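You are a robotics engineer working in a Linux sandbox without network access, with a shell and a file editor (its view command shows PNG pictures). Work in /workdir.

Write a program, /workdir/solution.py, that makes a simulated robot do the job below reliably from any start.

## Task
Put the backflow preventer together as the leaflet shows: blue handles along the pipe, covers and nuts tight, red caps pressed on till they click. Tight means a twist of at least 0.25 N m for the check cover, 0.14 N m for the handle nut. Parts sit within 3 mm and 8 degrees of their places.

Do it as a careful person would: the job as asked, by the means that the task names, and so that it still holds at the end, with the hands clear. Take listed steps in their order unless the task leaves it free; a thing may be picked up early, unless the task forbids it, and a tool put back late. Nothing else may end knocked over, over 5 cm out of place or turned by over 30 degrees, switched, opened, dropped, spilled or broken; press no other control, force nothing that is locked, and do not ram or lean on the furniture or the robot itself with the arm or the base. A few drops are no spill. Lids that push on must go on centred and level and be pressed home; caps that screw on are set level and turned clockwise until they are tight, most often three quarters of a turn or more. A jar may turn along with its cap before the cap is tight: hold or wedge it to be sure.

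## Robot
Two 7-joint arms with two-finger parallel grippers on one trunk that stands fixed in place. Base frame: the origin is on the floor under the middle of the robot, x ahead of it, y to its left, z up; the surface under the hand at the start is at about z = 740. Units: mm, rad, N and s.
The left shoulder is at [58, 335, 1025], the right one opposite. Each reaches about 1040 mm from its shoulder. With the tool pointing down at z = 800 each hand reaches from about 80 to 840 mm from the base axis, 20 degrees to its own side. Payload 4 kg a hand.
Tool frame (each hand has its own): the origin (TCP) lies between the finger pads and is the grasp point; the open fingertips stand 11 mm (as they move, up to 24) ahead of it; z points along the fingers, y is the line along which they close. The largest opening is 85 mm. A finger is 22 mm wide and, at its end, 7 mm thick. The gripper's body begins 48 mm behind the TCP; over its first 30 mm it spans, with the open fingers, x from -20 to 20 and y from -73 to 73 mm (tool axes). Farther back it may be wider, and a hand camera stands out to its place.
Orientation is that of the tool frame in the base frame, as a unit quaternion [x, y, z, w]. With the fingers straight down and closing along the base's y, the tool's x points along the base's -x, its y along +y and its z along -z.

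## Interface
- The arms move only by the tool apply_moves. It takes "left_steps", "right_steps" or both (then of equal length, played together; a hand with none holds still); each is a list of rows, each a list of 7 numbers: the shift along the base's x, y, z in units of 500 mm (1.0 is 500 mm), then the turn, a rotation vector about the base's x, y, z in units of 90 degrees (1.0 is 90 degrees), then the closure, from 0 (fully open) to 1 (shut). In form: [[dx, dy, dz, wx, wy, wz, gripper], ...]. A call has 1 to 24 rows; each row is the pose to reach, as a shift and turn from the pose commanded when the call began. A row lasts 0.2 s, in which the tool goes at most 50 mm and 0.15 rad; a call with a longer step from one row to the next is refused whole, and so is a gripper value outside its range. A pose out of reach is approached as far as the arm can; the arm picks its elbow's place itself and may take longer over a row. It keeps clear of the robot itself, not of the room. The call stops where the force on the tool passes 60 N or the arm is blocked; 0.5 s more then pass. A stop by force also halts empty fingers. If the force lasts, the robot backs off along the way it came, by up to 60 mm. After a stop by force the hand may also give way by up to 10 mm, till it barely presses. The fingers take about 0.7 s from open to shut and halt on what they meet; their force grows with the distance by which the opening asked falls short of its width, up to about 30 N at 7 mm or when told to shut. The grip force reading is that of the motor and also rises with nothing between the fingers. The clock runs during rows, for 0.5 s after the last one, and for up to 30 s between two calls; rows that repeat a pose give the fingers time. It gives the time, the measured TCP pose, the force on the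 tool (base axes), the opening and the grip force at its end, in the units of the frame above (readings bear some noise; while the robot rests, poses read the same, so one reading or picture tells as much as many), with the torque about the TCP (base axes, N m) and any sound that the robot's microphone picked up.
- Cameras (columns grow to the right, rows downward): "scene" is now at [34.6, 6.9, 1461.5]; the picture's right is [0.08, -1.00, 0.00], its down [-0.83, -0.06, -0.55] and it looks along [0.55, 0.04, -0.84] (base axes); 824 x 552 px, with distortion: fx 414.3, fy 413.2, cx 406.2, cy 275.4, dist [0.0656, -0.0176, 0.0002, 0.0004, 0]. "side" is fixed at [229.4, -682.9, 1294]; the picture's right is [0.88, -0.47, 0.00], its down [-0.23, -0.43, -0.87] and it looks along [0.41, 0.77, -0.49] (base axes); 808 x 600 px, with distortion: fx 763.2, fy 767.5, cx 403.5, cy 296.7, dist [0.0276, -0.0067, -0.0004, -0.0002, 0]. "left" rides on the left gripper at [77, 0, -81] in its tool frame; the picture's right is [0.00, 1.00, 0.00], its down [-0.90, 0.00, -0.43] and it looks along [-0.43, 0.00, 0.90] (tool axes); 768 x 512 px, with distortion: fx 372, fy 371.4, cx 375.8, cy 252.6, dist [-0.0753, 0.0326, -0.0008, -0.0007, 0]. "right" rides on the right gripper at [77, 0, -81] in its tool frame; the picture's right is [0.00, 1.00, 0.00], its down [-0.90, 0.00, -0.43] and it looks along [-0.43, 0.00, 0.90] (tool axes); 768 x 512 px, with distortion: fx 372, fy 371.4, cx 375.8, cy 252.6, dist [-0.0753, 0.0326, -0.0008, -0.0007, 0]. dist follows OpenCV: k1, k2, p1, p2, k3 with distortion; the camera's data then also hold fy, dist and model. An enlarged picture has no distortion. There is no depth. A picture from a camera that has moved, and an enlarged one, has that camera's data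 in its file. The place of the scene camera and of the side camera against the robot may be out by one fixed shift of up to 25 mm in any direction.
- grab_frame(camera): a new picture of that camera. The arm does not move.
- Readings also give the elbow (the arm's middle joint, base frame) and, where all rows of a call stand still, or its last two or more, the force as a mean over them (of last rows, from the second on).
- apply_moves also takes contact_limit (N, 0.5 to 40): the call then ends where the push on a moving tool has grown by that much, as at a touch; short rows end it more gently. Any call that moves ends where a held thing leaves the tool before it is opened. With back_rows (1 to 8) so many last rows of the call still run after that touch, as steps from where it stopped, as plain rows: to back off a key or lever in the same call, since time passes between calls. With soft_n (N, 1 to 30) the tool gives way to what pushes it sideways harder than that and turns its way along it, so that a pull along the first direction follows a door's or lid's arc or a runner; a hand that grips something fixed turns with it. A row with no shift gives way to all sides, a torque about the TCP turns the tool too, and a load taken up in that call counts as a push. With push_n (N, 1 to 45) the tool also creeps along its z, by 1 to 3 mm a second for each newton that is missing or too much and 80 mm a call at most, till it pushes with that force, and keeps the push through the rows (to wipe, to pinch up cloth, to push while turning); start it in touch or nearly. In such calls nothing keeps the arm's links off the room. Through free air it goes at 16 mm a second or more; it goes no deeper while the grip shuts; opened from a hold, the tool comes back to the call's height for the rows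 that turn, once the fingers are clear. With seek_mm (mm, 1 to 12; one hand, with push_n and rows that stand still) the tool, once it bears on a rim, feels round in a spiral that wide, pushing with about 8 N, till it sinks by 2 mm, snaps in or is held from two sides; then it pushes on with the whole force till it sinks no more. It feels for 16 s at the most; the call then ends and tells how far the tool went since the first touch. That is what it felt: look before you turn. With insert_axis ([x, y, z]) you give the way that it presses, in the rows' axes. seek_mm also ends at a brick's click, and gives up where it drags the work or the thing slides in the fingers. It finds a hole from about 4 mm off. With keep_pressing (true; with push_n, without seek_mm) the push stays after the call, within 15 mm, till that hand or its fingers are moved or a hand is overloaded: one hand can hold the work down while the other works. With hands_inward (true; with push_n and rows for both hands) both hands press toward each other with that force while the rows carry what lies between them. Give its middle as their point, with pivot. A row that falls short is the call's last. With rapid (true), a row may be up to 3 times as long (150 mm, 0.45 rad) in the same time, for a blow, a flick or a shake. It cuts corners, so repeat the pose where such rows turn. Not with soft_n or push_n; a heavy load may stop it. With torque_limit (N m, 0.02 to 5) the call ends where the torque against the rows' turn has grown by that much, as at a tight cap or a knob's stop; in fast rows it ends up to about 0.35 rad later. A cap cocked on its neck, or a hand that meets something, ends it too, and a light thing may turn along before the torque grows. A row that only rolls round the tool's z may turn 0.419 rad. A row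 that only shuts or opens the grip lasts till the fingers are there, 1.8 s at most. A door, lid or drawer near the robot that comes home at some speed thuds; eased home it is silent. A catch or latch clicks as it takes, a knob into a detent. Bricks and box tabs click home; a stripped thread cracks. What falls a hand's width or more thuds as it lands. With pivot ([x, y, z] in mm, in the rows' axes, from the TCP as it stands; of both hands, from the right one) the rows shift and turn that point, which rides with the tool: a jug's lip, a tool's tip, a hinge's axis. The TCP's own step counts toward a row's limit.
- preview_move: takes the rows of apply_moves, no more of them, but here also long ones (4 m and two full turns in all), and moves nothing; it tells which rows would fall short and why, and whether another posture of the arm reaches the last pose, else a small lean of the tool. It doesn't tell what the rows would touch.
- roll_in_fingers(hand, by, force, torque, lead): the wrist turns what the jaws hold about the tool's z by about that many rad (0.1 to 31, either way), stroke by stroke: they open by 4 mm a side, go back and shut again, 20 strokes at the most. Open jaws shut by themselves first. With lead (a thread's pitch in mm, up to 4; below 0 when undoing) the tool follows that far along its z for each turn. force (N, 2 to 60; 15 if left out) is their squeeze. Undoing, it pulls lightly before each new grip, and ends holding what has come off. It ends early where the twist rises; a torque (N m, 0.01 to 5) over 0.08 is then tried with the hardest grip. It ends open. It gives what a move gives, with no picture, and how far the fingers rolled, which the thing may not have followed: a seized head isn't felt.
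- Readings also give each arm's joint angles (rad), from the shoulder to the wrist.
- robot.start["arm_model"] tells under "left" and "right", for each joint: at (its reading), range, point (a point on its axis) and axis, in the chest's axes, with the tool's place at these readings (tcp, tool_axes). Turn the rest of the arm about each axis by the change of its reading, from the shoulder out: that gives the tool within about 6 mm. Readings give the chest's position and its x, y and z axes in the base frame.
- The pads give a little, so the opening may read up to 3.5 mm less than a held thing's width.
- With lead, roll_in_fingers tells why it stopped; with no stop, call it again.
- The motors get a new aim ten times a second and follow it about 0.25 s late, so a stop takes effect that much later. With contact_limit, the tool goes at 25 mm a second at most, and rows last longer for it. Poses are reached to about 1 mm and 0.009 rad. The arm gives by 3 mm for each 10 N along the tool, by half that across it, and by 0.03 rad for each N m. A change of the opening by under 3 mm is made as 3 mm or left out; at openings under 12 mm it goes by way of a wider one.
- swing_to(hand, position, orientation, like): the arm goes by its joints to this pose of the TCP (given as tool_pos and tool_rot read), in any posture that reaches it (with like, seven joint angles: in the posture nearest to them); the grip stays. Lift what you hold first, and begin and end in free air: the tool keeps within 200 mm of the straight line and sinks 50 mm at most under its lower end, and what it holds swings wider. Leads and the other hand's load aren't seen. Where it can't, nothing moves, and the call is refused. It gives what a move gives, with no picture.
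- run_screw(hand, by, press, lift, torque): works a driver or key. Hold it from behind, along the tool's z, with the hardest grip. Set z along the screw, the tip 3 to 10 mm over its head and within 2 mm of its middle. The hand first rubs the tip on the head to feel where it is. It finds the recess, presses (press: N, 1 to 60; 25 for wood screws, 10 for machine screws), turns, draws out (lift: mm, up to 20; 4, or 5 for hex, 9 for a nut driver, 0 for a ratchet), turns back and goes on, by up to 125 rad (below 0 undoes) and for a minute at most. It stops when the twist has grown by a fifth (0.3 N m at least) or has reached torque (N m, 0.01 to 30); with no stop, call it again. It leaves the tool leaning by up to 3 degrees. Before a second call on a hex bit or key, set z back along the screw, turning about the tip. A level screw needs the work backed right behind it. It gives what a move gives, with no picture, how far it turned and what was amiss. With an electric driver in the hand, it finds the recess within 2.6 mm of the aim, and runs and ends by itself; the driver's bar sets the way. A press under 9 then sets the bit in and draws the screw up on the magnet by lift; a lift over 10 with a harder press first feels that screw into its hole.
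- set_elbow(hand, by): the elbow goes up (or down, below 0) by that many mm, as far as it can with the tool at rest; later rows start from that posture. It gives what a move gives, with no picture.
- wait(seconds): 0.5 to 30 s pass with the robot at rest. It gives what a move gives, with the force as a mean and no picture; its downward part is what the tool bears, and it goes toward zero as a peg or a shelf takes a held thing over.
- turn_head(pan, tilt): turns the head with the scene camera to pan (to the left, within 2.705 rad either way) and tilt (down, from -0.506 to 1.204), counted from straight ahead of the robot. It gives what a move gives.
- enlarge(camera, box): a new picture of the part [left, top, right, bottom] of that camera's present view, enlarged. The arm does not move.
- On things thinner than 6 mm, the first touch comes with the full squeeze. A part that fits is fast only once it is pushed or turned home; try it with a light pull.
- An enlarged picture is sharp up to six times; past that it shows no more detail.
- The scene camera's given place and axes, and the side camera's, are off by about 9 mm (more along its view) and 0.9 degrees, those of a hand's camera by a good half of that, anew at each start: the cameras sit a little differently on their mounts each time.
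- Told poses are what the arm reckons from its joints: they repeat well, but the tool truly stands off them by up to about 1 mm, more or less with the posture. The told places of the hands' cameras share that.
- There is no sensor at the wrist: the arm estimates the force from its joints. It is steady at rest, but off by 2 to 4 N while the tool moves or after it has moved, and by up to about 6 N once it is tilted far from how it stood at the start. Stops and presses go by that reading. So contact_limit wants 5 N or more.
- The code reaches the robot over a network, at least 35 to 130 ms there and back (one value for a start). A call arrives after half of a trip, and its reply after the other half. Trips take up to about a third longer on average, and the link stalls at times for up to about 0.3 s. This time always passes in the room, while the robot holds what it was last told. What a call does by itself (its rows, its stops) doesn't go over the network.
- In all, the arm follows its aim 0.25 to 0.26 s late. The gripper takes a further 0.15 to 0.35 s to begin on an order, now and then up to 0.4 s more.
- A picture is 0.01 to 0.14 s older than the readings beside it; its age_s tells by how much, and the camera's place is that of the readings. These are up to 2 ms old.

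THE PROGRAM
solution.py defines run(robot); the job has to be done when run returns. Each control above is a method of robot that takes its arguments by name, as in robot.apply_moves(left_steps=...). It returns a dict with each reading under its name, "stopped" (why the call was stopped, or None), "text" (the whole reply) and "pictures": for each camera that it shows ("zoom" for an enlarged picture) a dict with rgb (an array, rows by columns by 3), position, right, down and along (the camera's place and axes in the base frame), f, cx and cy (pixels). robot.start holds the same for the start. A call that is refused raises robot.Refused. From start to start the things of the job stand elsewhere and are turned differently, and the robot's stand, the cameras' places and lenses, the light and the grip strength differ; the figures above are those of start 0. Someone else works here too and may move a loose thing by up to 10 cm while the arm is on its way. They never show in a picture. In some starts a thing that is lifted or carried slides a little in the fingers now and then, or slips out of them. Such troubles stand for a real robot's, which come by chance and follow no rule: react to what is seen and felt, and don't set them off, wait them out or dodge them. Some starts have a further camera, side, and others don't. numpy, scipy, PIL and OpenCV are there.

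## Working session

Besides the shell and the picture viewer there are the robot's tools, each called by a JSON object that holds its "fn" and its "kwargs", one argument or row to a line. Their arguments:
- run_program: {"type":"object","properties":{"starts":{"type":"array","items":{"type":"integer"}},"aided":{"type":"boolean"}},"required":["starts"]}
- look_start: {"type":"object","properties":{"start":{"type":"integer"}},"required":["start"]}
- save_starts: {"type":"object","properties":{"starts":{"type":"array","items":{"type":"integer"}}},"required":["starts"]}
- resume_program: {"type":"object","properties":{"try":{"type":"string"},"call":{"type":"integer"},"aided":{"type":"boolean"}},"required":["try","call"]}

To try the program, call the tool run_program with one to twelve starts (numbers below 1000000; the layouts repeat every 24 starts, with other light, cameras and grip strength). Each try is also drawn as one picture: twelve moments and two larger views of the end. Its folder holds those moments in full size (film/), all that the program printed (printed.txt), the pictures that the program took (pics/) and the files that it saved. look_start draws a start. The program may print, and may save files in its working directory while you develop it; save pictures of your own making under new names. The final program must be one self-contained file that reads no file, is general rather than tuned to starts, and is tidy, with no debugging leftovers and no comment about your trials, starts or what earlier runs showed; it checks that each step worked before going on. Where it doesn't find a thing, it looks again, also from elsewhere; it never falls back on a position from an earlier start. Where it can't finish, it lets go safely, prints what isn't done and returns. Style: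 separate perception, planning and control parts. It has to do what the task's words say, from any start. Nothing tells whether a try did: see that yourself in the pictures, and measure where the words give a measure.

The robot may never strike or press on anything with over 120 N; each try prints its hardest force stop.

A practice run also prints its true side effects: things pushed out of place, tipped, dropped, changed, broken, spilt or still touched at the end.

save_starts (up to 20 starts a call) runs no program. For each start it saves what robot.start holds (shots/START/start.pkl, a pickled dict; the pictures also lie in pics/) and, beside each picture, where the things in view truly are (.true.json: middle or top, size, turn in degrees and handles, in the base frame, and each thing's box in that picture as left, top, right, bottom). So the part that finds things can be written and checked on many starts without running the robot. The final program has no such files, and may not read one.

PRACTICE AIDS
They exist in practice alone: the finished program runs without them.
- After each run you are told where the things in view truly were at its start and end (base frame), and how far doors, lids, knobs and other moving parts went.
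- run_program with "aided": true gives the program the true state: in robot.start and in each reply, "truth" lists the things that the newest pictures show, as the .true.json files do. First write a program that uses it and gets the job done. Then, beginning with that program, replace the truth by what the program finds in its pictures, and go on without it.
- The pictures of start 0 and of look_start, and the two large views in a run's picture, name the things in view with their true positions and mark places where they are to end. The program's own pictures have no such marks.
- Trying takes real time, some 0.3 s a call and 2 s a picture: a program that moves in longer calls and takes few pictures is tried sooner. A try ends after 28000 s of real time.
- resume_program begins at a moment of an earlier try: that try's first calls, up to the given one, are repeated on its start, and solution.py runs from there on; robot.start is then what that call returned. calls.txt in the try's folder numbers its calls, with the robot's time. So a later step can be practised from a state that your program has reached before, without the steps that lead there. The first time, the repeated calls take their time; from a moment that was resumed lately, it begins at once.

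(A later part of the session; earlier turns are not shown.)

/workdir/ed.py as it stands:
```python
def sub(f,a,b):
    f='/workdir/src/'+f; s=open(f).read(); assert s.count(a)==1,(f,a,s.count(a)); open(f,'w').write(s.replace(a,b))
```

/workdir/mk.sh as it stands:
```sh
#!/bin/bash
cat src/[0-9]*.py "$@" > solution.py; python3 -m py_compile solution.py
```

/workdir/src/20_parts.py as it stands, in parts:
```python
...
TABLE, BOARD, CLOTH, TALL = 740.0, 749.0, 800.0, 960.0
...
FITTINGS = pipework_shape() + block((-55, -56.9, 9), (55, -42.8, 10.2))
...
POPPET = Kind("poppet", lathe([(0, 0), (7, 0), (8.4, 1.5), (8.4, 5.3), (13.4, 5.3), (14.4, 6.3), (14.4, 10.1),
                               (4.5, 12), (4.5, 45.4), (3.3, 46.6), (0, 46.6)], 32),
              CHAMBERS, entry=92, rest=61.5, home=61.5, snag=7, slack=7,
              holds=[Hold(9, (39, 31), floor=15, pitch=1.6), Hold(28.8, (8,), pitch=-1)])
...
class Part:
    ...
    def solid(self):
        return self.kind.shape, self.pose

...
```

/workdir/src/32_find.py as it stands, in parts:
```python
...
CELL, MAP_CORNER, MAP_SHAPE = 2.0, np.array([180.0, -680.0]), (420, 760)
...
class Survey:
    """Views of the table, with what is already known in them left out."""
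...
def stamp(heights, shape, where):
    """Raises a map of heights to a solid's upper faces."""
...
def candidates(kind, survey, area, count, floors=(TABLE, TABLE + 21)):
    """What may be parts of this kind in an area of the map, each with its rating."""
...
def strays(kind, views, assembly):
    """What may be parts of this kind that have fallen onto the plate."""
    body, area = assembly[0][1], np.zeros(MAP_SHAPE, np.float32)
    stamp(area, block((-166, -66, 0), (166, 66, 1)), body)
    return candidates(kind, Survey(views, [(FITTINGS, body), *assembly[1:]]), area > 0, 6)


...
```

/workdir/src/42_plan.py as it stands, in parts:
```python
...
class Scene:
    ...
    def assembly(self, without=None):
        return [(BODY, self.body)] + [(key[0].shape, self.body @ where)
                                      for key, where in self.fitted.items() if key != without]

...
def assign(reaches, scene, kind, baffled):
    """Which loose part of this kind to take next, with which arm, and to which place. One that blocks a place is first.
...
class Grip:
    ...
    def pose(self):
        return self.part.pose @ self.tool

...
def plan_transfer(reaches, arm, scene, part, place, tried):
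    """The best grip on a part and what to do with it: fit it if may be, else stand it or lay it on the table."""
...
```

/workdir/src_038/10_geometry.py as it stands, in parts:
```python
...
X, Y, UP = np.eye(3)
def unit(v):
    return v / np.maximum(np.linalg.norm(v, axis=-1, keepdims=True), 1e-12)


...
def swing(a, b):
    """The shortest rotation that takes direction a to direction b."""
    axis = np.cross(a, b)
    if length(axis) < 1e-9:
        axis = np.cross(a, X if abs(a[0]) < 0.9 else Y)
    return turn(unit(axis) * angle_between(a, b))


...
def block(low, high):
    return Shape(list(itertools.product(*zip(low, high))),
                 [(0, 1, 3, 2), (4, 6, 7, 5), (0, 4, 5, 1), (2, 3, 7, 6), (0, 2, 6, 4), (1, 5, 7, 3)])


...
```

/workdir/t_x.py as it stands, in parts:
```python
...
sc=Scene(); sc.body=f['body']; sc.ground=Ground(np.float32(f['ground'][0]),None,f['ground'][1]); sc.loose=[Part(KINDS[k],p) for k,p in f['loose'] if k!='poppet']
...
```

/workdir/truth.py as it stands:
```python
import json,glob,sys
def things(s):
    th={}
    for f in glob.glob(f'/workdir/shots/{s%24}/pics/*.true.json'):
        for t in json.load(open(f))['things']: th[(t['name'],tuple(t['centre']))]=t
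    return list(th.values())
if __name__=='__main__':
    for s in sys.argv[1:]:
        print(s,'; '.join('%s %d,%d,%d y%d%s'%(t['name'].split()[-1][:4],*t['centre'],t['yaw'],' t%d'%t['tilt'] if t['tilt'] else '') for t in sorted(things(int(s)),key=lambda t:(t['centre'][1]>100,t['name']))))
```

```bash
cd /workdir; cat > e1.py <<'EOF'
from ed import sub
sub('32_find.py', '''    """What may be parts of this kind that have fallen onto the plate."""
    body, area = assembly[0][1], np.zeros(MAP_SHAPE, np.float32)
    stamp(area, block((-166, -66, 0), (166, 66, 1)), body)
    return candidates(kind, Survey(views, [(FITTINGS, body), *assembly[1:]]), area > 0, 6)
''', '''    """What may be parts of this kind that have fallen onto the plate, or clearly lie on the pipework."""
    body, area = assembly[0][1], np.zeros(MAP_SHAPE, np.float32)
    stamp(area, block((-166, -66, 0), (166, 66, 1)), body)
    alike = [solid for solid in assembly if solid[0] is kind.shape]
    on_top = candidates(kind, Survey(views, alike), area > 0, 5, (TABLE + 40, TABLE + 95))
    return (candidates(kind, Survey(views, [(FITTINGS, body), *assembly[1:]]), area > 0, 6)
            + [(rating, part) for rating, part in on_top if rating > 0.5])
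''')
EOF
python3 e1.py; ./mk.sh devrun.py; python3 final.py; cat t_plan.py | head -40; cat t_x.py
```

```text
2257 lines
from dv import *
import truth as T
st=pickle.load(open('shots/0/start.pkl','rb'))
R=[Reach(st['arm_model'][s],np.array(st['chest position'])) for s in ('left','right')]
def scene_of(s):
    B,h,bare,P=pickle.load(open(f'tmp/world{s}.pkl','rb'))
    sc=Scene(); sc.ground=Ground(h,None,bare); sc.body=B; sc.loose=[Part(KINDS[n],p) for n,p in P]
    for p in sc.loose:
        if p.kind is NUT: p.pose=pose([*p.middle[:2],757.5],turn(heading(p.pose[:3,0])*UP))
        if p.kind is GASKET: p.pose=pose([*p.middle[:2],759.2])
        elif p.foot<TABLE+3: p.pose[2,3]+=TABLE-p.foot
        elif abs(p.foot-BOARD)<3.5: p.pose[2,3]+=BOARD-p.foot
    return sc
if __name__=='__main__':
  for s in map(int,sys.argv[1:]):
    sc=scene_of(s); t0=time.time(); d=plan_slide(R,sc)
    g=[slide_grip(r,sc.body,d) for r in R]
    print(s,'body',sc.body[:2,3].round(),'yaw %.0f'%np.degrees(heading(sc.body[:3,0])),'slide',d[:2],'margin %.0f->%.0f'%(reach_margin(R,sc.body),reach_margin(R,shifted(sc.body,d))),'grip',np.round([x[0] for x in g]),'%.1fs'%(time.time()-t0))
    foot=np.zeros(MAP_SHAPE,np.float32); stamp(foot,block((-174,-74,0),(174,74,1)),sc.body); sc.ground.bare|=foot>0
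    sc.body=shifted(sc.body,d); out=[]
    for k in LEAFLET:
        for _ in range(7):
            if not sc.parts(k): break
            t0=time.time(); p,arm,place=assign(R,sc,k,[]); grip,se=plan_transfer(R,arm,sc,p,place,[])
            sc.loose.remove(p)
            if grip is None: out.append('%s NOGRIP %s t%.0f'%(k.name,p.middle.round(),np.degrees(p.tilt))); continue
            tool=se.target@grip.tool; lean=lambda t:np.degrees(angle_between(t[:3,2],-UP))
            o='%s%s'%(k.name[:3],'LR'[arm])
            if lean(grip.pose)>1 or lean(tool)>1 or se.place is None or grip.cost>12: o+='(t%.0f %s pick%.0f/%.0f set%.0f/%.0f drop%.1f%s %.1fs)'%(np.degrees(p.tilt),grip.family[1:],lean(grip.pose),grip.cost,lean(tool),se.cost,se.drop,'' if se.place else ' RELAY %s'%se.target[:2,3],time.time()-t0)
            else: o+=str(grip.family[2:]).replace(' ','')
            out.append(o)
            if se.place: sc.fitted[k,place]=pose((*place,k.home))
            else: sc.loose.append(Part(k,se.target))
    print('    ',' '.join(out),flush=True)
from dv import *
st=pickle.load(open('shots/0/start.pkl','rb'))
R=[Reach(st['arm_model'][s],np.array(st['chest position'])) for s in ('left','right')]
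L=[l for l in load('038_start126') if l['n']<=576]; F=[f for l in L for f in l.get('fits',[])]; f=[f for f in F if 'ground' in f][-1]
sc=Scene(); sc.body=f['body']; sc.ground=Ground(np.float32(f['ground'][0]),None,f['ground'][1]); sc.loose=[Part(KINDS[k],p) for k,p in f['loose'] if k!='poppet']
p=Part(POPPET,[f for f in F if f.get('what')=='inspect'][-1]['pose']); print(p.middle,p.pose[:3,2],[(q.kind.name,q.middle.round()) for q in sc.loose if length(q.middle-p.middle)<120])
t=sc.terrain(); r,c=cells(p.middle); print(t.heights[r-30:r+31:6,c-30:c+31:6].astype(int))
for g in rated(R[0],t,grips_on(p,[]))[:400]:
    if g.hold.width==9 and g.family[2]==39: print(g.family[1:],round(g.cost,1),'lean %.0f'%np.degrees(angle_between(g.pose[:3,2],-UP)),'fit %.0f'%fitting(R[0],t,sc.body,POPPET,(42,0),g.hold,inverse(g.tool)).cost,end='; ')
```

```bash
cd /workdir; cat >> t_x.py <<'EOF'
print()
sc.loose.append(p)
for _ in range(3):
    p,arm,place=assign(R,sc,POPPET,[]); g,se=plan_transfer(R,arm,sc,p,place,[])
    print(arm,g.family[1:],g.cost,se.place,se.cost,se.target[:3,3],se.target[:3,2])
    if se.place: break
    sc.loose.remove(p); q=se.target.copy(); a=unit(q[:3,2]*(1,1,0)); 
    p=Part(POPPET,pose(q[:3,3]*(1,1,0)+755.5*UP,swing(UP,unit(a-0.27*UP)))); sc.loose.append(p)
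EOF
python3 t_x.py | tail -4; ls tmp/world*.pkl | wc -l; timeout 500 python3 t_plan.py $(ls tmp/world*.pkl | sed -E 's/.*world([0-9]+).pkl/\1/' | sort -n | head -14) 2>&1 | cut -c1-900
```

```text
 [750 750 740 740 740 740 740 740 740 740 740]]
(110, 39, 3.5) 5.2 lean 5 fit inf; (100, 39, 2) 6.2 lean 5 fit inf; (110, 39, 2) 6.4 lean 5 fit inf; (110, 39, 5) 13.4 lean 5 fit inf; (110, 39, 2) 33.4 lean 15 fit inf; (110, 39, 2) 33.4 lean 15 fit inf; (100, 39, 2) 35.2 lean 15 fit inf; (-110, 39, 2) 38.8 lean 15 fit inf; (-110, 39, 2) 39.5 lean 15 fit inf; (110, 39, 7) 41.7 lean 5 fit inf; (-100, 39, 2) 42.7 lean 15 fit inf; (-100, 39, 2) 43.3 lean 15 fit inf; (110, 39, 3.5) 53.9 lean 15 fit inf; (110, 39, 3.5) 53.9 lean 15 fit inf; (100, 39, 3.5) 55.6 lean 15 fit inf; (-110, 39, 3.5) 59.3 lean 15 fit inf; (-110, 39, 3.5) 60.0 lean 15 fit inf; (-100, 39, 3.5) 63.1 lean 15 fit inf; (-100, 39, 3.5) 63.7 lean 15 fit inf; (-90, 39, 2) 71.8 lean 21 fit inf; (110, 39, 5) 74.4 lean 15 fit inf; (110, 39, 5) 74.4 lean 15 fit inf; (-110, 39, 5) 79.8 lean 15 fit inf; (-110, 39, 5) 80.5 lean 15 fit inf; (-100, 39, 5) 83.6 lean 15 fit inf; (-100, 39, 5) 84.2 lean 15 fit inf; (110, 39, 2) 88.6 lean 29 fit inf; (-110, 39, 2) 91.1 lean 29 fit inf; (-110, 39, 2) 91.3 lean 29 fit inf; (-90, 39, 3.5) 91.6 lean 21 fit inf; (100, 39, 2) 98.6 lean 30 fit inf; (-100, 39, 2) 104.0 lean 30 fit inf; (-100, 39, 2) 104.3 lean 30 fit inf; 
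0 (100, 8, 7) 2.1576062665614257 None 1.695441716738322 [460.  160.  754.4] [-0. -1.  0.]
0 (-80, 31, 2) 20.05534312385588 (-42, 0) 40.71953621224803 [536.14  24.62 801.41] [-0. -0.  1.]
12
24 body [610.  91.] yaw -29 slide [-50.  30.] margin -116->100 grip [1. 4.] 1.2s
     capR(11,7) capL(11,7) capR(t0 (10, 11, 7) pick10/1 set10/1 drop0.0 0.9s) seaL(27,5) seaR(27,5) popL(39,7) popR(39,7) sprL(28,7) sprR(28,7) gasL(t0 (3.141592653589793,) pick36/-12 set36/8 drop0.0 0.4s) gasR(t0 (0,) pick36/-12 set36/8 drop0.0 0.4s) covL(34,7) covR(34,7) hanL(t18 (10, 7, 5) pick14/3 set10/1 drop0.0 0.1s) hanR(t13 (20, 5.5, 2) pick25/56 set20/7 drop0.9 RELAY [500. -40.] 0.2s) hanR(7,5) nutR(3.2,2) nutL(3.2,2)
25 body [551.  56.] yaw -20 slide [-20.   0.] margin 36->100 grip [1. 0.] 1.3s
     capR(11,5) capR(11,7) capL(11,7) seaL(27,5) seaR(27,5) popR(39,7) popL(39,7) sprR(28,7) sprL(t2 (0, 28, 7) pick2/0 set0/0 drop0.0 0.7s) gasL(t0 (0,) pick36/-12 set36/8 drop0.0 0.4s) gasR(t0 (0,) pick36/-12 set36/8 drop0.0 0.4s) covR(34,7) covL(34,7) hanL(7,5) hanR(7,5) nutR(3.2,2) nutL(3.2,2)
26 body [643. 199.] yaw 151 slide [-100.  -50.] margin -144->100 grip [ 1. inf] 1.2s
     capL(11,7) capR(t0 (10, 11, 7) pick10/1 set10/1 drop0.0 1.0s) capL(t0 (10, 11, 7) pick10/1 set10/1 drop0.0 0.8s) seaL(t20 (0, 27, 5) pick20/4 set0/1 drop0.8 0.8s) seaL(t17 (0, 27, 5) pick17/3 set0/1 drop0.8 0.8s) popL(t103 (-80, 39, 2) pick23/9 set80/43 drop3.5 0.3s) popR(39,7) sprL(28,7) sprL(28,7) gasL(t0 (3.141592653589793,) pick36/-12 set36/9 drop0.6 0.4s) gasR(t0 (0,) pick36/-12 set36/8 drop0.0 0.4s) covL(34,7) covR(34,7) hanL(7,5) hanR(t0 (10, 7, 3.5) pick10/4 set10/1 drop0.0 0.1s) nutR(3.2,2) nutL(3.2,2)
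27 body [615. 162.] yaw 5 slide [-40. -10.] margin -15->100 grip [ 1. 16.] 1.2s
     capL(11,7) capR(t0 (10, 11, 7) pick10/2 set10/1 drop0.0 0.8s) capR(t0 (20, 11, 5) pick20/4 set20/3 drop0.0 0.8s) seaL(27,5) seaR(27,5) popL(t104 (-80, 39, 2) pick24/12 set80/43 drop3.5 0.4s) popR(39,7) spring NOGRIP [581. 109. 753.] t71 spring NOGRIP [656. 115. 750.] t81 gasL(t0 (0,) pick36/-9 set36/9 drop0.6 0.1s) covL(34,7) covR(34,7) hanR(t7 (0, 7, 5) pick7/3 set0/0 drop0.0 0.1s) hanL(7,5) nutR(3.2,2) nutL(t0 (-40, 3.2, 2) pick40/21 set2/2 drop0.0 RELAY [420.   0.] 0.1s) nutL(t38 (-20, 3.2, 2) pick18/7 set20/7 drop3.2 RELAY [380.   0.] 0.3s) nutL(3.2,2)
28 body [635. 207.] yaw 4 slide [-60. -60.] margin -95->100 grip [ 1. inf] 1.2s
     capL(11,7) capR(t0 (10, 11, 7) pick10/1 set10/1 drop0.0 0.8s) capR(t90 (-50, 8, 5) pick40/98 set50/16 drop0.0 0.2s) seaL(27,5) seaR(27,5) popL(39,7) popR(t101 (-80, 39, 2) pick21/12 set80/44 drop3.5 0.3s) sprL(t81 (-50, 28, 5) pick31/13 set50/20 drop3.9 0.7s) sprR(t3 (0, 28, 7) pick3/0 set0/0 drop0.0 0.7s) gasL(t0 (3.141592653589793,) pick36/-12 set36/8 drop0.0 0.4s) gasR(t0 (3.141592653589793,) pick36/-12 set36/8 drop0.0 0.4s) covR(34,7) covL(34,7) hanR(7,5) hanL(t73 (-60, 5.5, 5) pick14/5 set25/9 drop0.5 RELAY [340. 280.] 1.3s) hanL(t35 (-40, 5.5, 2) pick5/5 set40/15 drop3.9 RELAY [340. 240.] 0.2s) hanL(7,5) nutR(3.2,2) nutL(3.2,2)
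29 body [693.  24.] yaw -96 slide [-50.  20.] margin -10->100 grip [ 7. 11.] 1.0s
     capL(11,7) capR(11,7) capR(t0 (10, 11, 7) pick10/1 set10/1 drop0.0 0.9s) seaL(27,5) seaR(27,5) popL(39,7) popR(39,7) sprR(28,7) spring NOGRIP [647.  66. 751.] t79 covL(34,7) covR(34,7) hanL(7,5) hanR(7,5) nutL(3.2,2) nut NOGRIP [638. -22. 761.] t0
30 body [595.  32.] yaw 33 slide [-20.   0.] margin 39->100 grip [0. 1.] 1.1s
     capR(11,7) capR(11,7) capL(11,7) seaL(27,5) seaR(27,5) popL(t104 (-80, 39, 2) pick24/18 set80/43 drop3.5 0.4s) popR(39,7) sprR(t2 (0, 28, 7) pick2/0 set0/0 drop0.0 0.5s) sprL(t3 (0, 28, 7) pick3/0 set0/0 drop0.0 0.7s) gasL(t0 (3.141592653589793,) pick36/-12 set36/8 drop0.0 0.4s) gasR(t0 (0,) pick36/-12 set36/8 drop0.0 0.4s) covL(34,7) covR(34,7) hanL(t12 (0, 7, 5) pick12/3 set0/0 drop0.0 0.1s) hanR(7,5) nutR(3.2,2) nutL(3.2,2)
31 body [628. -47.] yaw 172 slide [-70. -10.] margin -173->100 grip [2. 0.] 1.2s
     capL(11,7) capR(t177 (150, 8, 2) pick28/20 set60/30 drop2.9 RELAY [300.   0.] 0.8s) capL(t90 (-70, 14, 3.5) pick20/16 set70/32 drop1.5 0.3s) capR(11,7) seaL(27,5) seaR(27,5) popL(39,7) popR(39,7) sprL(t1 (0, 28, 7) pick1/0 set0/0 drop0.0 0.8s) sprR(28,7) gasR(t0 (0,) pick36/-12 set36/8 drop0.0 0.4s) gasL(t0 (0,) pick36/-12 set36/8 drop0.0 0.4s) covR(34,7) covL(34,7) hanL(t46 (-20, 5.5, 2) pick26/11 set20/7 drop0.9 RELAY [380. 240.] 0.2s) hanL(7,5) hanR(7,5) nutL(3.2,2) nutR(3.2,2)
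32 body [621. 202.] yaw -87 slide [-80. -10.] margin 27->92 grip [ 0. 24.] 1.0s
     capL(11,7) capR(11,7) capR(t0 (10, 11, 7) pick10/5 set10/1 drop0.0 0.8s) seaL(t18 (0, 27, 5) pick18/4 set0/1 drop0.8 0.8s) seaL(t19 (0, 27, 5) pick19/5 set0/1 drop0.8 0.5s) popL(t103 (-80, 39, 2) pick27/66 set80/43 drop3.5 0.4s) popL(39,7) sprL(28,7) sprL(28,7) gasL(t0 (3.141592653589793,) pick36/-12 set36/9 drop0.6 0.4s) covL(34,7) covR(34,7) hanL(7,5) hanR(7,5) nut NOGRIP [566. 216. 761.] t0 nutR(3.2,2)
33 body [675.  13.] yaw 173 slide [-130.  -50.] margin -444->100 grip [5. 8.] 1.3s
     capL(t0 (10, 11, 7) pick10/1 set10/1 drop0.0 0.9s) capR(t0 (10, 11, 7) pick10/1 set10/1 drop0.0 0.8s) capR(t0 (10, 11, 5) pick10/3 set10/1 drop0.0 0.7s) seaL(t25 (-10, 27, 2) pick15/6 set10/1 drop0.0 0.8s) seaR(27,5) popL(39,7) popR(39,7) sprL(t2 (0, 28, 7) pick2/0 set0/0 drop0.0 0.7s) sprR(t2 (0, 28, 7) pick2/0 set0/0 drop0.0 0.7s) covL(34,7) covR(34,7) hanR(7,5) hanL(t14 (0, 7, 3.5) pick14/4 set0/0 drop0.0 0.1s) nutR(3.2,2) nutL(t0 (10, 3.2, 2) pick10/5 set10/4 drop1.5 RELAY [540. 120.] 1.0s) nutL(3.2,2)
34 body [553. 201.] yaw -167 slide [0. 0.] margin 83->83 grip [ 1. 12.] 1.1s
     capR(11,7) capL(11,7) capL(t0 (20, 11, 5) pick20/4 set20/3 drop0.0 0.8s) seaL(27,5) seaL(27,5) popL(39,7) popR(t0 (10, 39, 7) pick10/1 set10/2 drop1.2 1.2s) sprL(28,7) sprR(t0 (10, 28, 7) pick10/1 set10/2 drop1.1 0.8s) covL(34,7) covR(34,7) hanL(7,5) hanR(7,5) nutL(t0 (-40, 3.2, 2) pick40/21 set2/2 drop0.0 RELAY [580.  40.] 0.1s) nutL(t38 (-20, 3.2, 2) pick18/6 set20/7 drop3.2 RELAY [540.  40.] 0.3s) nutL(3.2,2) nutR(3.2,2)
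35 body [610. -42.] yaw 28 slide [-60.  20.] margin -138->100 grip [0. 1.] 1.2s
     capR(11,7) capL(11,7) capR(t0 (10, 11, 7) pick10/1 set10/1 drop0.0 0.8s) seaL(27,5) seaR(27,5) popR(39,7) popL(39,7) sprR(28,7) sprR(t83 (-70, 22, 2) pick31/72 set70/41 drop9.3 0.3s) covR(34,7) covL(34,7) hanL(7,5) hanR(t0 (-20, 7, 2) pick20/15 set20/2 drop0.0 0.1s) nutR(3.2,2) nutL(3.2,2)
```

{"fn": "run_program", "kwargs": {
  "starts": [152,153,156,163,164,144,147,149]
}}

```text
start 152: the program ran to its end; ended at 1873 s after 728 calls; force stops 0; side effects: none; picture: runs/039_start152/film.png
truly, at the start (base frame, mm): backflow preventer middle [621.0, 202.0, 785.0], turned -87.0 degrees; check seat middle [483.0, 447.0, 760.0], turned -121.0 degrees; check poppet middle [446.0, 359.0, 750.0], turned -81.0 degrees; check spring middle [573.0, 553.0, 765.0], turned -72.0 degrees; cover gasket middle [615.0, 430.0, 761.0], turned -90.0 degrees; tee handle middle [615.0, 580.0, 754.0], turned -90.0 degrees; check seat middle [538.0, 5.0, 760.0], turned 18.0 degrees; check poppet middle [545.0, -120.0, 776.0], turned -90.0 degrees; check spring middle [369.0, -73.0, 756.0], turned 171.0 degrees; cover gasket middle [615.0, -50.0, 761.0], turned -90.0 degrees; tee handle middle [687.0, -167.0, 755.0], turned -177.0 degrees; check cover middle [684.0, 504.0, 768.0], turned -1.0 degrees; handle nut middle [680.0, 580.0, 760.0], turned -90.0 degrees; test cock cap middle [654.0, 618.0, 757.0], turned -54.0 degrees; check cover middle [615.0, -125.0, 769.0], turned -90.0 degrees; handle nut middle [680.0, -200.0, 761.0], turned -90.0 degrees
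truly, at the end (base frame, mm): backflow preventer middle [532.0, 185.0, 785.0], turned -88.0 degrees; check seat middle [534.0, 142.0, 817.0], turned 167.0 degrees; check poppet middle [529.0, 226.0, 825.0], turned 96.0 degrees; check spring middle [530.0, 228.0, 830.0], turned 96.0 degrees; cover gasket middle [530.0, 227.0, 825.0], turned -133.0 degrees; tee handle middle [527.0, 313.0, 813.0], turned 93.0 degrees; check seat middle [530.0, 226.0, 817.0], turned 96.0 degrees; check poppet middle [534.0, 142.0, 825.0], turned -55.0 degrees; check spring middle [535.0, 141.0, 830.0], turned -134.0 degrees; cover gasket middle [534.0, 143.0, 825.0], turned -144.0 degrees; tee handle middle [537.0, 57.0, 813.0], turned -82.0 degrees; check cover middle [530.0, 226.0, 834.0], turned 137.0 degrees; handle nut middle [526.0, 312.0, 822.0], turned -95.0 degrees; test cock cap middle [488.0, 269.0, 804.0], turned -94.0 degrees; check cover middle [534.0, 143.0, 834.0], turned -49.0 degrees; handle nut middle [537.0, 57.0, 822.0], turned -65.0 degrees
Setback at the poppets: the fingers met something beside the poppet
Setback at the poppets: the poppet is not where it was seen
Setback at the gaskets: stopped in row 4 (right hand): the held thing left the tool; the commanded pose is now the measured one
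Setback at the handles: the handle is not where it was seen
The backflow preventer is put together.

start 153: the program ran to its end; ended at 2746 s after 2009 calls; force stops 0; side effects: bp gasket on the floor; bp wrench was pushed out of place; picture: runs/039_start153/film.png
truly, at the start (base frame, mm): backflow preventer middle [675.0, 13.0, 785.0], turned 173.0 degrees; check seat middle [541.0, 361.0, 761.0], turned 108.0 degrees; check poppet middle [570.0, 251.0, 772.0], turned -101.0 degrees; check spring middle [452.0, 334.0, 756.0], turned -172.0 degrees; cover gasket middle [675.0, 279.0, 761.0], turned -85.0 degrees; tee handle middle [646.0, 486.0, 753.0], turned 77.0 degrees; check seat middle [596.0, -165.0, 765.0], turned 0.0 degrees; check poppet middle [595.0, -270.0, 776.0], turned -90.0 degrees; check spring middle [460.0, -305.0, 756.0], turned -5.0 degrees; cover gasket middle [665.0, -200.0, 761.0], turned -90.0 degrees; tee handle middle [665.0, -350.0, 755.0], turned -90.0 degrees; check cover middle [662.0, 384.0, 768.0], turned 71.0 degrees; handle nut middle [726.0, 435.0, 760.0], turned -85.0 degrees; test cock cap middle [781.0, 253.0, 757.0], turned 171.0 degrees; check cover middle [665.0, -275.0, 769.0], turned -90.0 degrees; handle nut middle [730.0, -350.0, 761.0], turned -90.0 degrees
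truly, at the end (base frame, mm): backflow preventer middle [553.0, 85.0, 785.0], turned 173.0 degrees; check seat middle [512.0, 90.0, 817.0], turned 81.0 degrees; check poppet middle [592.0, 75.0, 828.0], turned -107.0 degrees; check spring middle [591.0, 73.0, 832.0], turned 156.0 degrees; cover gasket middle [130.0, 627.0, 2.0], turned 25.0 degrees; tee handle middle [652.0, 485.0, 745.0], turned 88.0 degrees; check seat middle [595.0, 79.0, 817.0], turned 23.0 degrees; check poppet middle [512.0, 90.0, 825.0], turned -67.0 degrees; check spring middle [512.0, 90.0, 830.0], turned 37.0 degrees; cover gasket middle [665.0, -200.0, 761.0], turned -90.0 degrees; tee handle middle [665.0, -350.0, 755.0], turned -90.0 degrees; check cover middle [644.0, 193.0, 805.0], turned 40.0 degrees; handle nut middle [716.0, 188.0, 782.0], turned -115.0 degrees; test cock cap middle [643.0, 114.0, 804.0], turned 163.0 degrees; check cover middle [665.0, -275.0, 769.0], turned -90.0 degrees; handle nut middle [730.0, -350.0, 761.0], turned -90.0 degrees
was not found
Setback at the gaskets: the body was not found
Setback at the gaskets: the body was not found
Setback at the gaskets: the body was not found
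Setback at the gaskets: the body was not found
Setback at the gaskets: the body was not found
Setback at the covers: the body was not found
Setback at the covers: the body was not found
Setback at the covers: the body was not found
Setback at the covers: the body was not found
Setback at the covers: the body was not found
Setback at the covers: the body was not found
Setback at the covers: the body was not found
Setback at the covers: the body was not found
Setback at the covers: the body was not found
Setback at the covers: the body was not found
Setback at the covers: the body was not found
Setback at the covers: the body was not found
Setback at the covers: the body was not found
Setback at the covers: the body was not found
Setback at the covers: the body was not found
Setback at the covers: the body was not found
Setback at the handles: the body was not found
Setback at the handles: the body was not found
Setback at the handles: the body was not found
Setback at the handles: the body was not found
Setback at the handles: the body was not found
Setback at the handles: the body was not found
Setback at the handles: the body was not found
Setback at the handles: the body was not found
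Setback at the handles: the body was not found
Setback at the handles: the body was not found
Setback at the handles: the body was not found
Setback at the handles: the body was not found
Setback at the handles: the body was not found
Setback at the handles: the body was not found
Setback at the handles: the body was not found
Setback at the handles: the body was not found
Setback at the nuts: the body was not found
Setback at the nuts: the body was not found
Setback at the nuts: the body was not found
Setback at the nuts: the body was not found
Setback at the nuts: the body was not found
Setback at the nuts: the body was not found
Setback at the nuts: the body was not found
Setback at the nuts: the body was not found
Setback at the nuts: the body was not found
Setback at the nuts: the body was not found
Setback at the nuts: the body was not found
Setback at the nuts: the body was not found
Setback at the nuts: the body was not found
Setback at the nuts: the body was not found
Setback at the nuts: the body was not found
Setback at the nuts: the body was not found
Not fitted: 2 gasket(s), 2 cover(s), 2 handle(s), 2 nut(s)

start 156: the program ran to its end; ended at 1696 s after 651 calls; force stops 0; side effects: none; picture: runs/039_start156/film.png
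truly, at the start (base frame, mm): backflow preventer middle [598.0, 28.0, 785.0], turned 27.0 degrees; check seat middle [375.0, 339.0, 755.0], turned 54.0 degrees; check poppet middle [507.0, 214.0, 772.0], turned -61.0 degrees; check spring middle [488.0, 443.0, 756.0], turned -97.0 degrees; cover gasket middle [615.0, 230.0, 761.0], turned -90.0 degrees; tee handle middle [668.0, 443.0, 751.0], turned -128.0 degrees; check seat middle [532.0, -204.0, 764.0], turned -115.0 degrees; check poppet middle [541.0, -313.0, 776.0], turned -85.0 degrees; check spring middle [516.0, -398.0, 765.0], turned -37.0 degrees; cover gasket middle [604.0, -236.0, 761.0], turned -85.0 degrees; tee handle middle [707.0, -321.0, 754.0], turned 166.0 degrees; check cover middle [615.0, 305.0, 768.0], turned -90.0 degrees; handle nut middle [680.0, 380.0, 760.0], turned -90.0 degrees; test cock cap middle [675.0, 205.0, 757.0], turned 139.0 degrees; check cover middle [601.0, -310.0, 768.0], turned -99.0 degrees; handle nut middle [683.0, -379.0, 760.0], turned -85.0 degrees
truly, at the end (base frame, mm): backflow preventer middle [568.0, 34.0, 785.0], turned 27.0 degrees; check poppet middle [532.0, 15.0, 825.0], turned -84.0 degrees; check spring middle [531.0, 15.0, 830.0], turned -140.0 degrees; cover gasket middle [531.0, 14.0, 825.0], turned -106.0 degrees; tee handle middle [682.0, 92.0, 813.0], turned -147.0 degrees; check seat middle [605.0, 53.0, 817.0], turned -87.0 degrees; check poppet middle [479.0, 133.0, 750.0], turned -53.0 degrees; check spring middle [579.0, 68.0, 767.0], turned 61.0 degrees; cover gasket middle [605.0, 52.0, 825.0], turned -138.0 degrees; tee handle middle [454.0, -25.0, 813.0], turned -148.0 degrees; check cover middle [531.0, 14.0, 834.0], turned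 -132.0 degrees; handle nut middle [682.0, 93.0, 822.0], turned -116.0 degrees; test cock cap middle [663.0, 38.0, 804.0], turned 123.0 degrees; check cover middle [605.0, 53.0, 834.0], turned -58.0 degrees; handle nut middle [454.0, -25.0, 822.0], turned -59.0 degrees; test cock cap middle [586.0, -2.0, 804.0], turned -141.0 degrees
Setback at the gaskets: the gasket has swung round in the fingers
While clearing the right hand: stopped in row 7 (right hand): the held thing left the tool; the commanded pose is now the measured one
Setback at the gaskets: the gasket has swung round in the fingers
The backflow preventer is put together.

start 163: the program ran to its end; ended at 1798 s after 593 calls; force stops 0; side effects: none; picture: runs/039_start163/film.png
truly, at the start (base frame, mm): backflow preventer middle [591.0, 38.0, 785.0], turned -71.0 degrees; check seat middle [423.0, 235.0, 755.0], turned -10.0 degrees; check poppet middle [570.0, 429.0, 772.0], turned 8.0 degrees; check spring middle [487.0, 437.0, 756.0], turned -115.0 degrees; cover gasket middle [615.0, 280.0, 761.0], turned -90.0 degrees; tee handle middle [615.0, 430.0, 754.0], turned -90.0 degrees; check seat middle [545.0, -200.0, 765.0], turned -90.0 degrees; check poppet middle [545.0, -270.0, 776.0], turned -90.0 degrees; check spring middle [516.0, -379.0, 766.0], turned -53.0 degrees; cover gasket middle [615.0, -200.0, 761.0], turned -90.0 degrees; tee handle middle [753.0, -288.0, 755.0], turned -47.0 degrees; check cover middle [615.0, 355.0, 768.0], turned -90.0 degrees; handle nut middle [680.0, 430.0, 760.0], turned -90.0 degrees; test cock cap middle [673.0, 228.0, 749.0], turned -175.0 degrees; check cover middle [615.0, -275.0, 769.0], turned -90.0 degrees; handle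 nut middle [680.0, -350.0, 761.0], turned -90.0 degrees
truly, at the end (base frame, mm): backflow preventer middle [591.0, 38.0, 785.0], turned -71.0 degrees; check seat middle [578.0, 78.0, 817.0], turned -22.0 degrees; check poppet middle [578.0, 78.0, 825.0], turned -31.0 degrees; check spring middle [579.0, 78.0, 830.0], turned -160.0 degrees; cover gasket middle [577.0, 78.0, 825.0], turned -177.0 degrees; tee handle middle [550.0, 159.0, 813.0], turned 108.0 degrees; check seat middle [605.0, -2.0, 817.0], turned -70.0 degrees; check poppet middle [605.0, -2.0, 825.0], turned -71.0 degrees; check spring middle [607.0, -2.0, 830.0], turned -32.0 degrees; cover gasket middle [604.0, -2.0, 825.0], turned -62.0 degrees; tee handle middle [632.0, -83.0, 813.0], turned 105.0 degrees; check cover middle [578.0, 78.0, 834.0], turned -121.0 degrees; handle nut middle [550.0, 159.0, 822.0], turned -125.0 degrees; test cock cap middle [526.0, 107.0, 804.0], turned -80.0 degrees; check cover middle [604.0, -2.0, 834.0], turned -67.0 degrees; handle nut middle [632.0, -83.0, 822.0], turned -80.0 degrees
The backflow preventer is put together.

start 164: the program ran to its end; ended at 5134 s after 2710 calls; force stops 0; side effects: none; picture: runs/039_start164/film.png
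truly, at the start (base frame, mm): backflow preventer middle [623.0, 169.0, 785.0], turned 152.0 degrees; check seat middle [528.0, 406.0, 764.0], turned -126.0 degrees; check poppet middle [459.0, 410.0, 763.0], turned 107.0 degrees; check spring middle [468.0, 486.0, 756.0], turned 102.0 degrees; cover gasket middle [624.0, 394.0, 761.0], turned -91.0 degrees; tee handle middle [714.0, 389.0, 754.0], turned 86.0 degrees; check seat middle [530.0, -73.0, 764.0], turned -94.0 degrees; check poppet middle [525.0, -143.0, 776.0], turned -94.0 degrees; check spring middle [510.0, -251.0, 765.0], turned -107.0 degrees; cover gasket middle [600.0, -78.0, 761.0], turned -94.0 degrees; tee handle middle [734.0, -168.0, 754.0], turned -122.0 degrees; check cover middle [601.0, 528.0, 768.0], turned 171.0 degrees; handle nut middle [692.0, 542.0, 760.0], turned -91.0 degrees; test cock cap middle [691.0, 491.0, 757.0], turned 113.0 degrees; check cover middle [595.0, -153.0, 768.0], turned -94.0 degrees; handle nut middle [654.0, -232.0, 760.0], turned -94.0 degrees
truly, at the end (base frame, mm): backflow preventer middle [512.0, 183.0, 785.0], turned 152.0 degrees; check seat middle [549.0, 163.0, 817.0], turned -154.0 degrees; check poppet middle [549.0, 163.0, 825.0], turned 81.0 degrees; check spring middle [550.0, 163.0, 830.0], turned 61.0 degrees; cover gasket middle [549.0, 163.0, 825.0], turned -115.0 degrees; tee handle middle [625.0, 123.0, 813.0], turned -22.0 degrees; check seat middle [530.0, -73.0, 764.0], turned -94.0 degrees; check poppet middle [475.0, 202.0, 824.0], turned -44.0 degrees; check spring middle [510.0, -251.0, 765.0], turned -107.0 degrees; cover gasket middle [475.0, 203.0, 825.0], turned 10.0 degrees; tee handle middle [399.0, 243.0, 814.0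], turned 152.0 degrees; check cover middle [549.0, 163.0, 834.0], turned 130.0 degrees; handle nut middle [625.0, 123.0, 822.0], turned -110.0 degrees; test cock cap middle [607.0, 178.0, 804.0], turned 88.0 degrees; check cover middle [475.0, 202.0, 834.0], turned -50.0 degrees; handle nut middle [655.0, -232.0, 760.0], turned -94.0 degrees
 the springs: the spring is not where it was seen
Setback at the springs: the fingers did not close on the spring as planned
Setback at the springs: the spring is not where it was seen
Setback at the springs: the spring is not where it was seen
Setback at the springs: there is no way to take the spring
Setback at the springs: the spring is not where it was seen
Setback at the springs: there is no way to take the spring
Setback at the springs: the spring is not where it was seen
Setback at the springs: the spring is not where it was seen
Setback at the springs: no spring was found
Setback at the springs: no spring was found
Setback at the gaskets: the gasket is not where it was seen
Setback at the gaskets: the gasket is not in the hand
Setback at the gaskets: no gasket was found
Setback at the gaskets: the gasket is not where it was seen
Setback at the gaskets: the gasket is not where it was seen
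Setback at the gaskets: the gasket is not where it was seen
Setback at the gaskets: the gasket is not where it was seen
Setback at the covers: the cover is not seen at its place
Setback at the covers: no cover was found
Setback at the covers: no cover was found
Setback at the covers: no cover was found
Setback at the covers: no cover was found
Setback at the covers: no cover was found
Setback at the covers: no cover was found
Setback at the covers: no cover was found
Setback at the covers: no cover was found
Setback at the covers: no cover was found
Setback at the covers: no cover was found
Setback at the covers: no cover was found
Setback at the covers: no cover was found
Setback at the covers: no cover was found
Setback at the nuts: the nut is not where it was seen
Setback at the nuts: the nut is not where it was seen
Setback at the nuts: the nut is not where it was seen
Setback at the nuts: the nut is not where it was seen
Setback at the nuts: the nut is not where it was seen
Setback at the nuts: the nut is not where it was seen
Setback at the nuts: the nut is not where it was seen
Setback at the nuts: the nut is not where it was seen
Setback at the nuts: the nut is not where it was seen
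Setback at the nuts: the nut is not where it was seen
Setback at the nuts: the nut is not where it was seen
Setback at the nuts: the nut is not where it was seen
Setback at the nuts: the nut is not where it was seen
Setback at the nuts: the nut is not where it was seen
Setback at the nuts: the nut is not where it was seen
Not fitted: 1 seat(s), 1 spring(s), 1 cover(s), 1 nut(s)

start 144: the program ran to its end; ended at 1679 s after 609 calls; force stops 0; side effects: none; picture: runs/039_start144/film.png
truly, at the start (base frame, mm): backflow preventer middle [610.0, 90.0, 785.0], turned -29.0 degrees; check seat middle [568.0, 498.0, 764.0], turned 109.0 degrees; check poppet middle [516.0, 315.0, 763.0], turned 71.0 degrees; check spring middle [434.0, 358.0, 756.0], turned 89.0 degrees; cover gasket middle [665.0, 330.0, 761.0], turned -90.0 degrees; tee handle middle [669.0, 538.0, 752.0], turned -149.0 degrees; check seat middle [595.0, -150.0, 765.0], turned -90.0 degrees; check poppet middle [595.0, -220.0, 776.0], turned -90.0 degrees; check spring middle [478.0, -208.0, 756.0], turned -13.0 degrees; cover gasket middle [665.0, -150.0, 761.0], turned -90.0 degrees; tee handle middle [810.0, -99.0, 752.0], turned 104.0 degrees; check cover middle [665.0, 405.0, 768.0], turned -90.0 degrees; handle nut middle [730.0, 480.0, 760.0], turned -90.0 degrees; test cock cap middle [738.0, 320.0, 757.0], turned -106.0 degrees; check cover middle [665.0, -225.0, 769.0], turned -90.0 degrees; handle nut middle [730.0, -300.0, 761.0], turned -90.0 degrees
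truly, at the end (base frame, mm): backflow preventer middle [557.0, 111.0, 785.0], turned -28.0 degrees; check seat middle [594.0, 90.0, 817.0], turned 65.0 degrees; check poppet middle [594.0, 91.0, 825.0], turned 42.0 degrees; check spring middle [595.0, 92.0, 830.0], turned 50.0 degrees; cover gasket middle [593.0, 90.0, 825.0], turned -102.0 degrees; tee handle middle [669.0, 50.0, 813.0], turned 155.0 degrees; check seat middle [520.0, 131.0, 817.0], turned -58.0 degrees; check poppet middle [521.0, 131.0, 825.0], turned -62.0 degrees; check spring middle [520.0, 130.0, 830.0], turned -83.0 degrees; cover gasket middle [520.0, 131.0, 825.0], turned -64.0 degrees; tee handle middle [444.0, 172.0, 813.0], turned -22.0 degrees; check cover middle [594.0, 91.0, 834.0], turned -124.0 degrees; handle nut middle [669.0, 50.0, 822.0], turned -125.0 degrees; test cock cap middle [462.0, 117.0, 804.0], turned -136.0 degrees; check cover middle [520.0, 131.0, 834.0], turned -162.0 degrees; handle nut middle [444.0, 172.0, 822.0], turned -49.0 degrees
The backflow preventer is put together.

start 147: the program ran to its end; ended at 2631 s after 1102 calls; force stops 0; side effects: none; picture: runs/039_start147/film.png
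truly, at the start (base frame, mm): backflow preventer middle [615.0, 162.0, 785.0], turned 5.0 degrees; check seat middle [448.0, 352.0, 755.0], turned 137.0 degrees; check poppet middle [503.0, 499.0, 750.0], turned -103.0 degrees; check spring middle [559.0, 549.0, 765.0], turned 46.0 degrees; cover gasket middle [669.0, 408.0, 761.0], turned -90.0 degrees; tee handle middle [669.0, 558.0, 754.0], turned -90.0 degrees; check seat middle [595.0, -100.0, 765.0], turned -90.0 degrees; check poppet middle [568.0, -184.0, 772.0], turned 22.0 degrees; check spring middle [484.0, -67.0, 756.0], turned 81.0 degrees; cover gasket middle [665.0, -100.0, 761.0], turned -90.0 degrees; tee handle middle [665.0, -250.0, 755.0], turned -90.0 degrees; check cover middle [669.0, 483.0, 768.0], turned -90.0 degrees; handle nut middle [734.0, 558.0, 760.0], turned -90.0 degrees; test cock cap middle [710.0, 332.0, 748.0], turned 86.0 degrees; check cover middle [665.0, -175.0, 769.0], turned -90.0 degrees; handle nut middle [730.0, -250.0, 761.0], turned -90.0 degrees
truly, at the end (base frame, mm): backflow preventer middle [585.0, 147.0, 785.0], turned 6.0 degrees; check seat middle [627.0, 152.0, 817.0], turned 112.0 degrees; check poppet middle [543.0, 143.0, 825.0], turned -171.0 degrees; check spring middle [542.0, 144.0, 830.0], turned 43.0 degrees; cover gasket middle [627.0, 151.0, 825.0], turned 172.0 degrees; tee handle middle [713.0, 162.0, 813.0], turned -169.0 degrees; check seat middle [543.0, 142.0, 817.0], turned -33.0 degrees; check poppet middle [628.0, 152.0, 825.0], turned 44.0 degrees; check spring middle [629.0, 151.0, 830.0], turned 91.0 degrees; cover gasket middle [537.0, 150.0, 830.0], turned 39.0 degrees; tee handle middle [458.0, 133.0, 813.0], turned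 -168.0 degrees; check cover middle [627.0, 152.0, 834.0], turned -116.0 degrees; handle nut middle [713.0, 162.0, 822.0], turned -106.0 degrees; test cock cap middle [675.0, 117.0, 804.0], turned 61.0 degrees; check cover middle [460.0, -120.0, 759.0], turned -120.0 degrees; handle nut middle [458.0, 133.0, 822.0], turned -47.0 degrees
Setback at the caps: the cap has moved
Setback at the caps: the cap is not where it was seen
Setback at the poppets: stopped in row 3 (left hand): the held thing left the tool; the commanded pose is now the measured one
Setback at the covers: the cover does not go in
Setback at the covers: the cover has turned in the fingers
Setback at the covers: the cover does not go in
Setback at the covers: the cover has turned in the fingers
Setback at the covers: stopped in row 8 (left hand): the held thing left the tool; the commanded pose is now the measured one
Setback at the covers: the cover does not go in
Setback at the covers: the cover does not go in
Setback at the nuts: the nut is not where it was seen
Not fitted: 1 cover(s)

start 149: the program ran to its end; ended at 1804 s after 699 calls; force stops 0; side effects: none; picture: runs/039_start149/film.png
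truly, at the start (base frame, mm): backflow preventer middle [693.0, 24.0, 785.0], turned -96.0 degrees; check seat middle [423.0, 238.0, 755.0], turned 136.0 degrees; check poppet middle [453.0, 406.0, 763.0], turned 83.0 degrees; check spring middle [515.0, 423.0, 765.0], turned -179.0 degrees; cover gasket middle [587.0, 313.0, 761.0], turned -90.0 degrees; tee handle middle [666.0, 307.0, 754.0], turned -127.0 degrees; check seat middle [545.0, -200.0, 765.0], turned -90.0 degrees; check poppet middle [545.0, -270.0, 776.0], turned -90.0 degrees; check spring middle [488.0, -383.0, 756.0], turned -83.0 degrees; cover gasket middle [615.0, -200.0, 761.0], turned -90.0 degrees; tee handle middle [715.0, -211.0, 755.0], turned 83.0 degrees; check cover middle [586.0, 388.0, 768.0], turned -90.0 degrees; handle nut middle [651.0, 463.0, 760.0], turned -90.0 degrees; test cock cap middle [682.0, 358.0, 757.0], turned -163.0 degrees; check cover middle [615.0, -275.0, 769.0], turned -90.0 degrees; handle nut middle [680.0, -350.0, 761.0], turned -90.0 degrees
truly, at the end (base frame, mm): backflow preventer middle [651.0, 45.0, 785.0], turned -96.0 degrees; check seat middle [656.0, 86.0, 817.0], turned -86.0 degrees; check poppet middle [656.0, 86.0, 825.0], turned 43.0 degrees; check spring middle [656.0, 86.0, 830.0], turned 154.0 degrees; cover gasket middle [655.0, 86.0, 825.0], turned -95.0 degrees; tee handle middle [664.0, 172.0, 813.0], turned 84.0 degrees; check seat middle [647.0, 3.0, 817.0], turned -80.0 degrees; check poppet middle [648.0, 3.0, 825.0], turned -78.0 degrees; check spring middle [648.0, 3.0, 830.0], turned -48.0 degrees; cover gasket middle [646.0, 3.0, 825.0], turned -51.0 degrees; tee handle middle [638.0, -83.0, 813.0], turned 90.0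 degrees; check cover middle [655.0, 86.0, 834.0], turned -117.0 degrees; handle nut middle [664.0, 172.0, 822.0], turned -117.0 degrees; test cock cap middle [620.0, 134.0, 804.0], turned 115.0 degrees; check cover middle [646.0, 3.0, 834.0], turned -73.0 degrees; handle nut middle [638.0, -83.0, 822.0], turned -73.0 degrees
Setback at the seats: stopped in row 4 (left hand): the held thing left the tool; the commanded pose is now the measured one
Setback at the nuts: the nut is not where it was seen
The backflow preventer is put together.
```

```bash
cd /workdir; cat brief.sh; cat show.py; ./brief.sh 039_start156 200 | awk '/===== poppet/{f=1} /===== cover/{f=0} f' | head -120
```

```text
#!/bin/bash
# one line a part
grep "=====\|lowered\|eased\|rolled [0-9]\|at place\|SETBACK\|pressed\|cap top\|^plan\|Traceback\|Error" runs/$1/say.txt | grep -v "^  \." | sed 's/=====/\n=/; s/lowered short/ls/; s/at place [a-z]*/@/; s/match//; s/ yaw [-0-9]*//; s/^plan (0, [^)]*) w [0-9.]* cost [0-9.]* lean 0 -> ([^)]*) cost [0-9.]* drop 0.0 lean 0//; s/rolled/r/; s/height/h/; s/  */ /g' | tr '\n' ' ' | sed 's/ = /\n/g' | cut -c1-${2:-400}; echo
"""show RUN n1 n2 ... : logged pictures (by call number) with their fits"""
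from dv import *
def picture(l,size=(480,320),raw=False):
    v=logview(l); items=[]
    for f in l.get('fits',[]):
        if 'kind' in f and not raw: items.append((BODY if f['kind']=='body' else KINDS[f['kind']].shape,f['pose']))
    im=cv2.resize(draw(v,items[-2:],1,7),size,interpolation=cv2.INTER_AREA)
    cv2.putText(im,'%d %s'%(l['n'],l['tag']),(4,16),0,.5,(255,255,255),2); cv2.putText(im,'%d %s'%(l['n'],l['tag']),(4,16),0,.5,(0,0,0),1); return im
if __name__=='__main__':
    L=load(sys.argv[1]); ims=[]
    for a in sys.argv[2:]:
        raw=a.endswith('r'); a=a.rstrip('r')
        lo,hi=(a.split('-')*2)[:2] if '-' in a else (a,a)
        ims+=[picture(l,raw=raw) for l in L if int(lo)<=l['n']<=int(hi)]
    ims+=[ims[0]*0]*(-len(ims)%3)
    cv2.imwrite('tmp/a.png',np.vstack([np.hstack(ims[k:k+3]) for k in range(0,len(ims),3)]))
```

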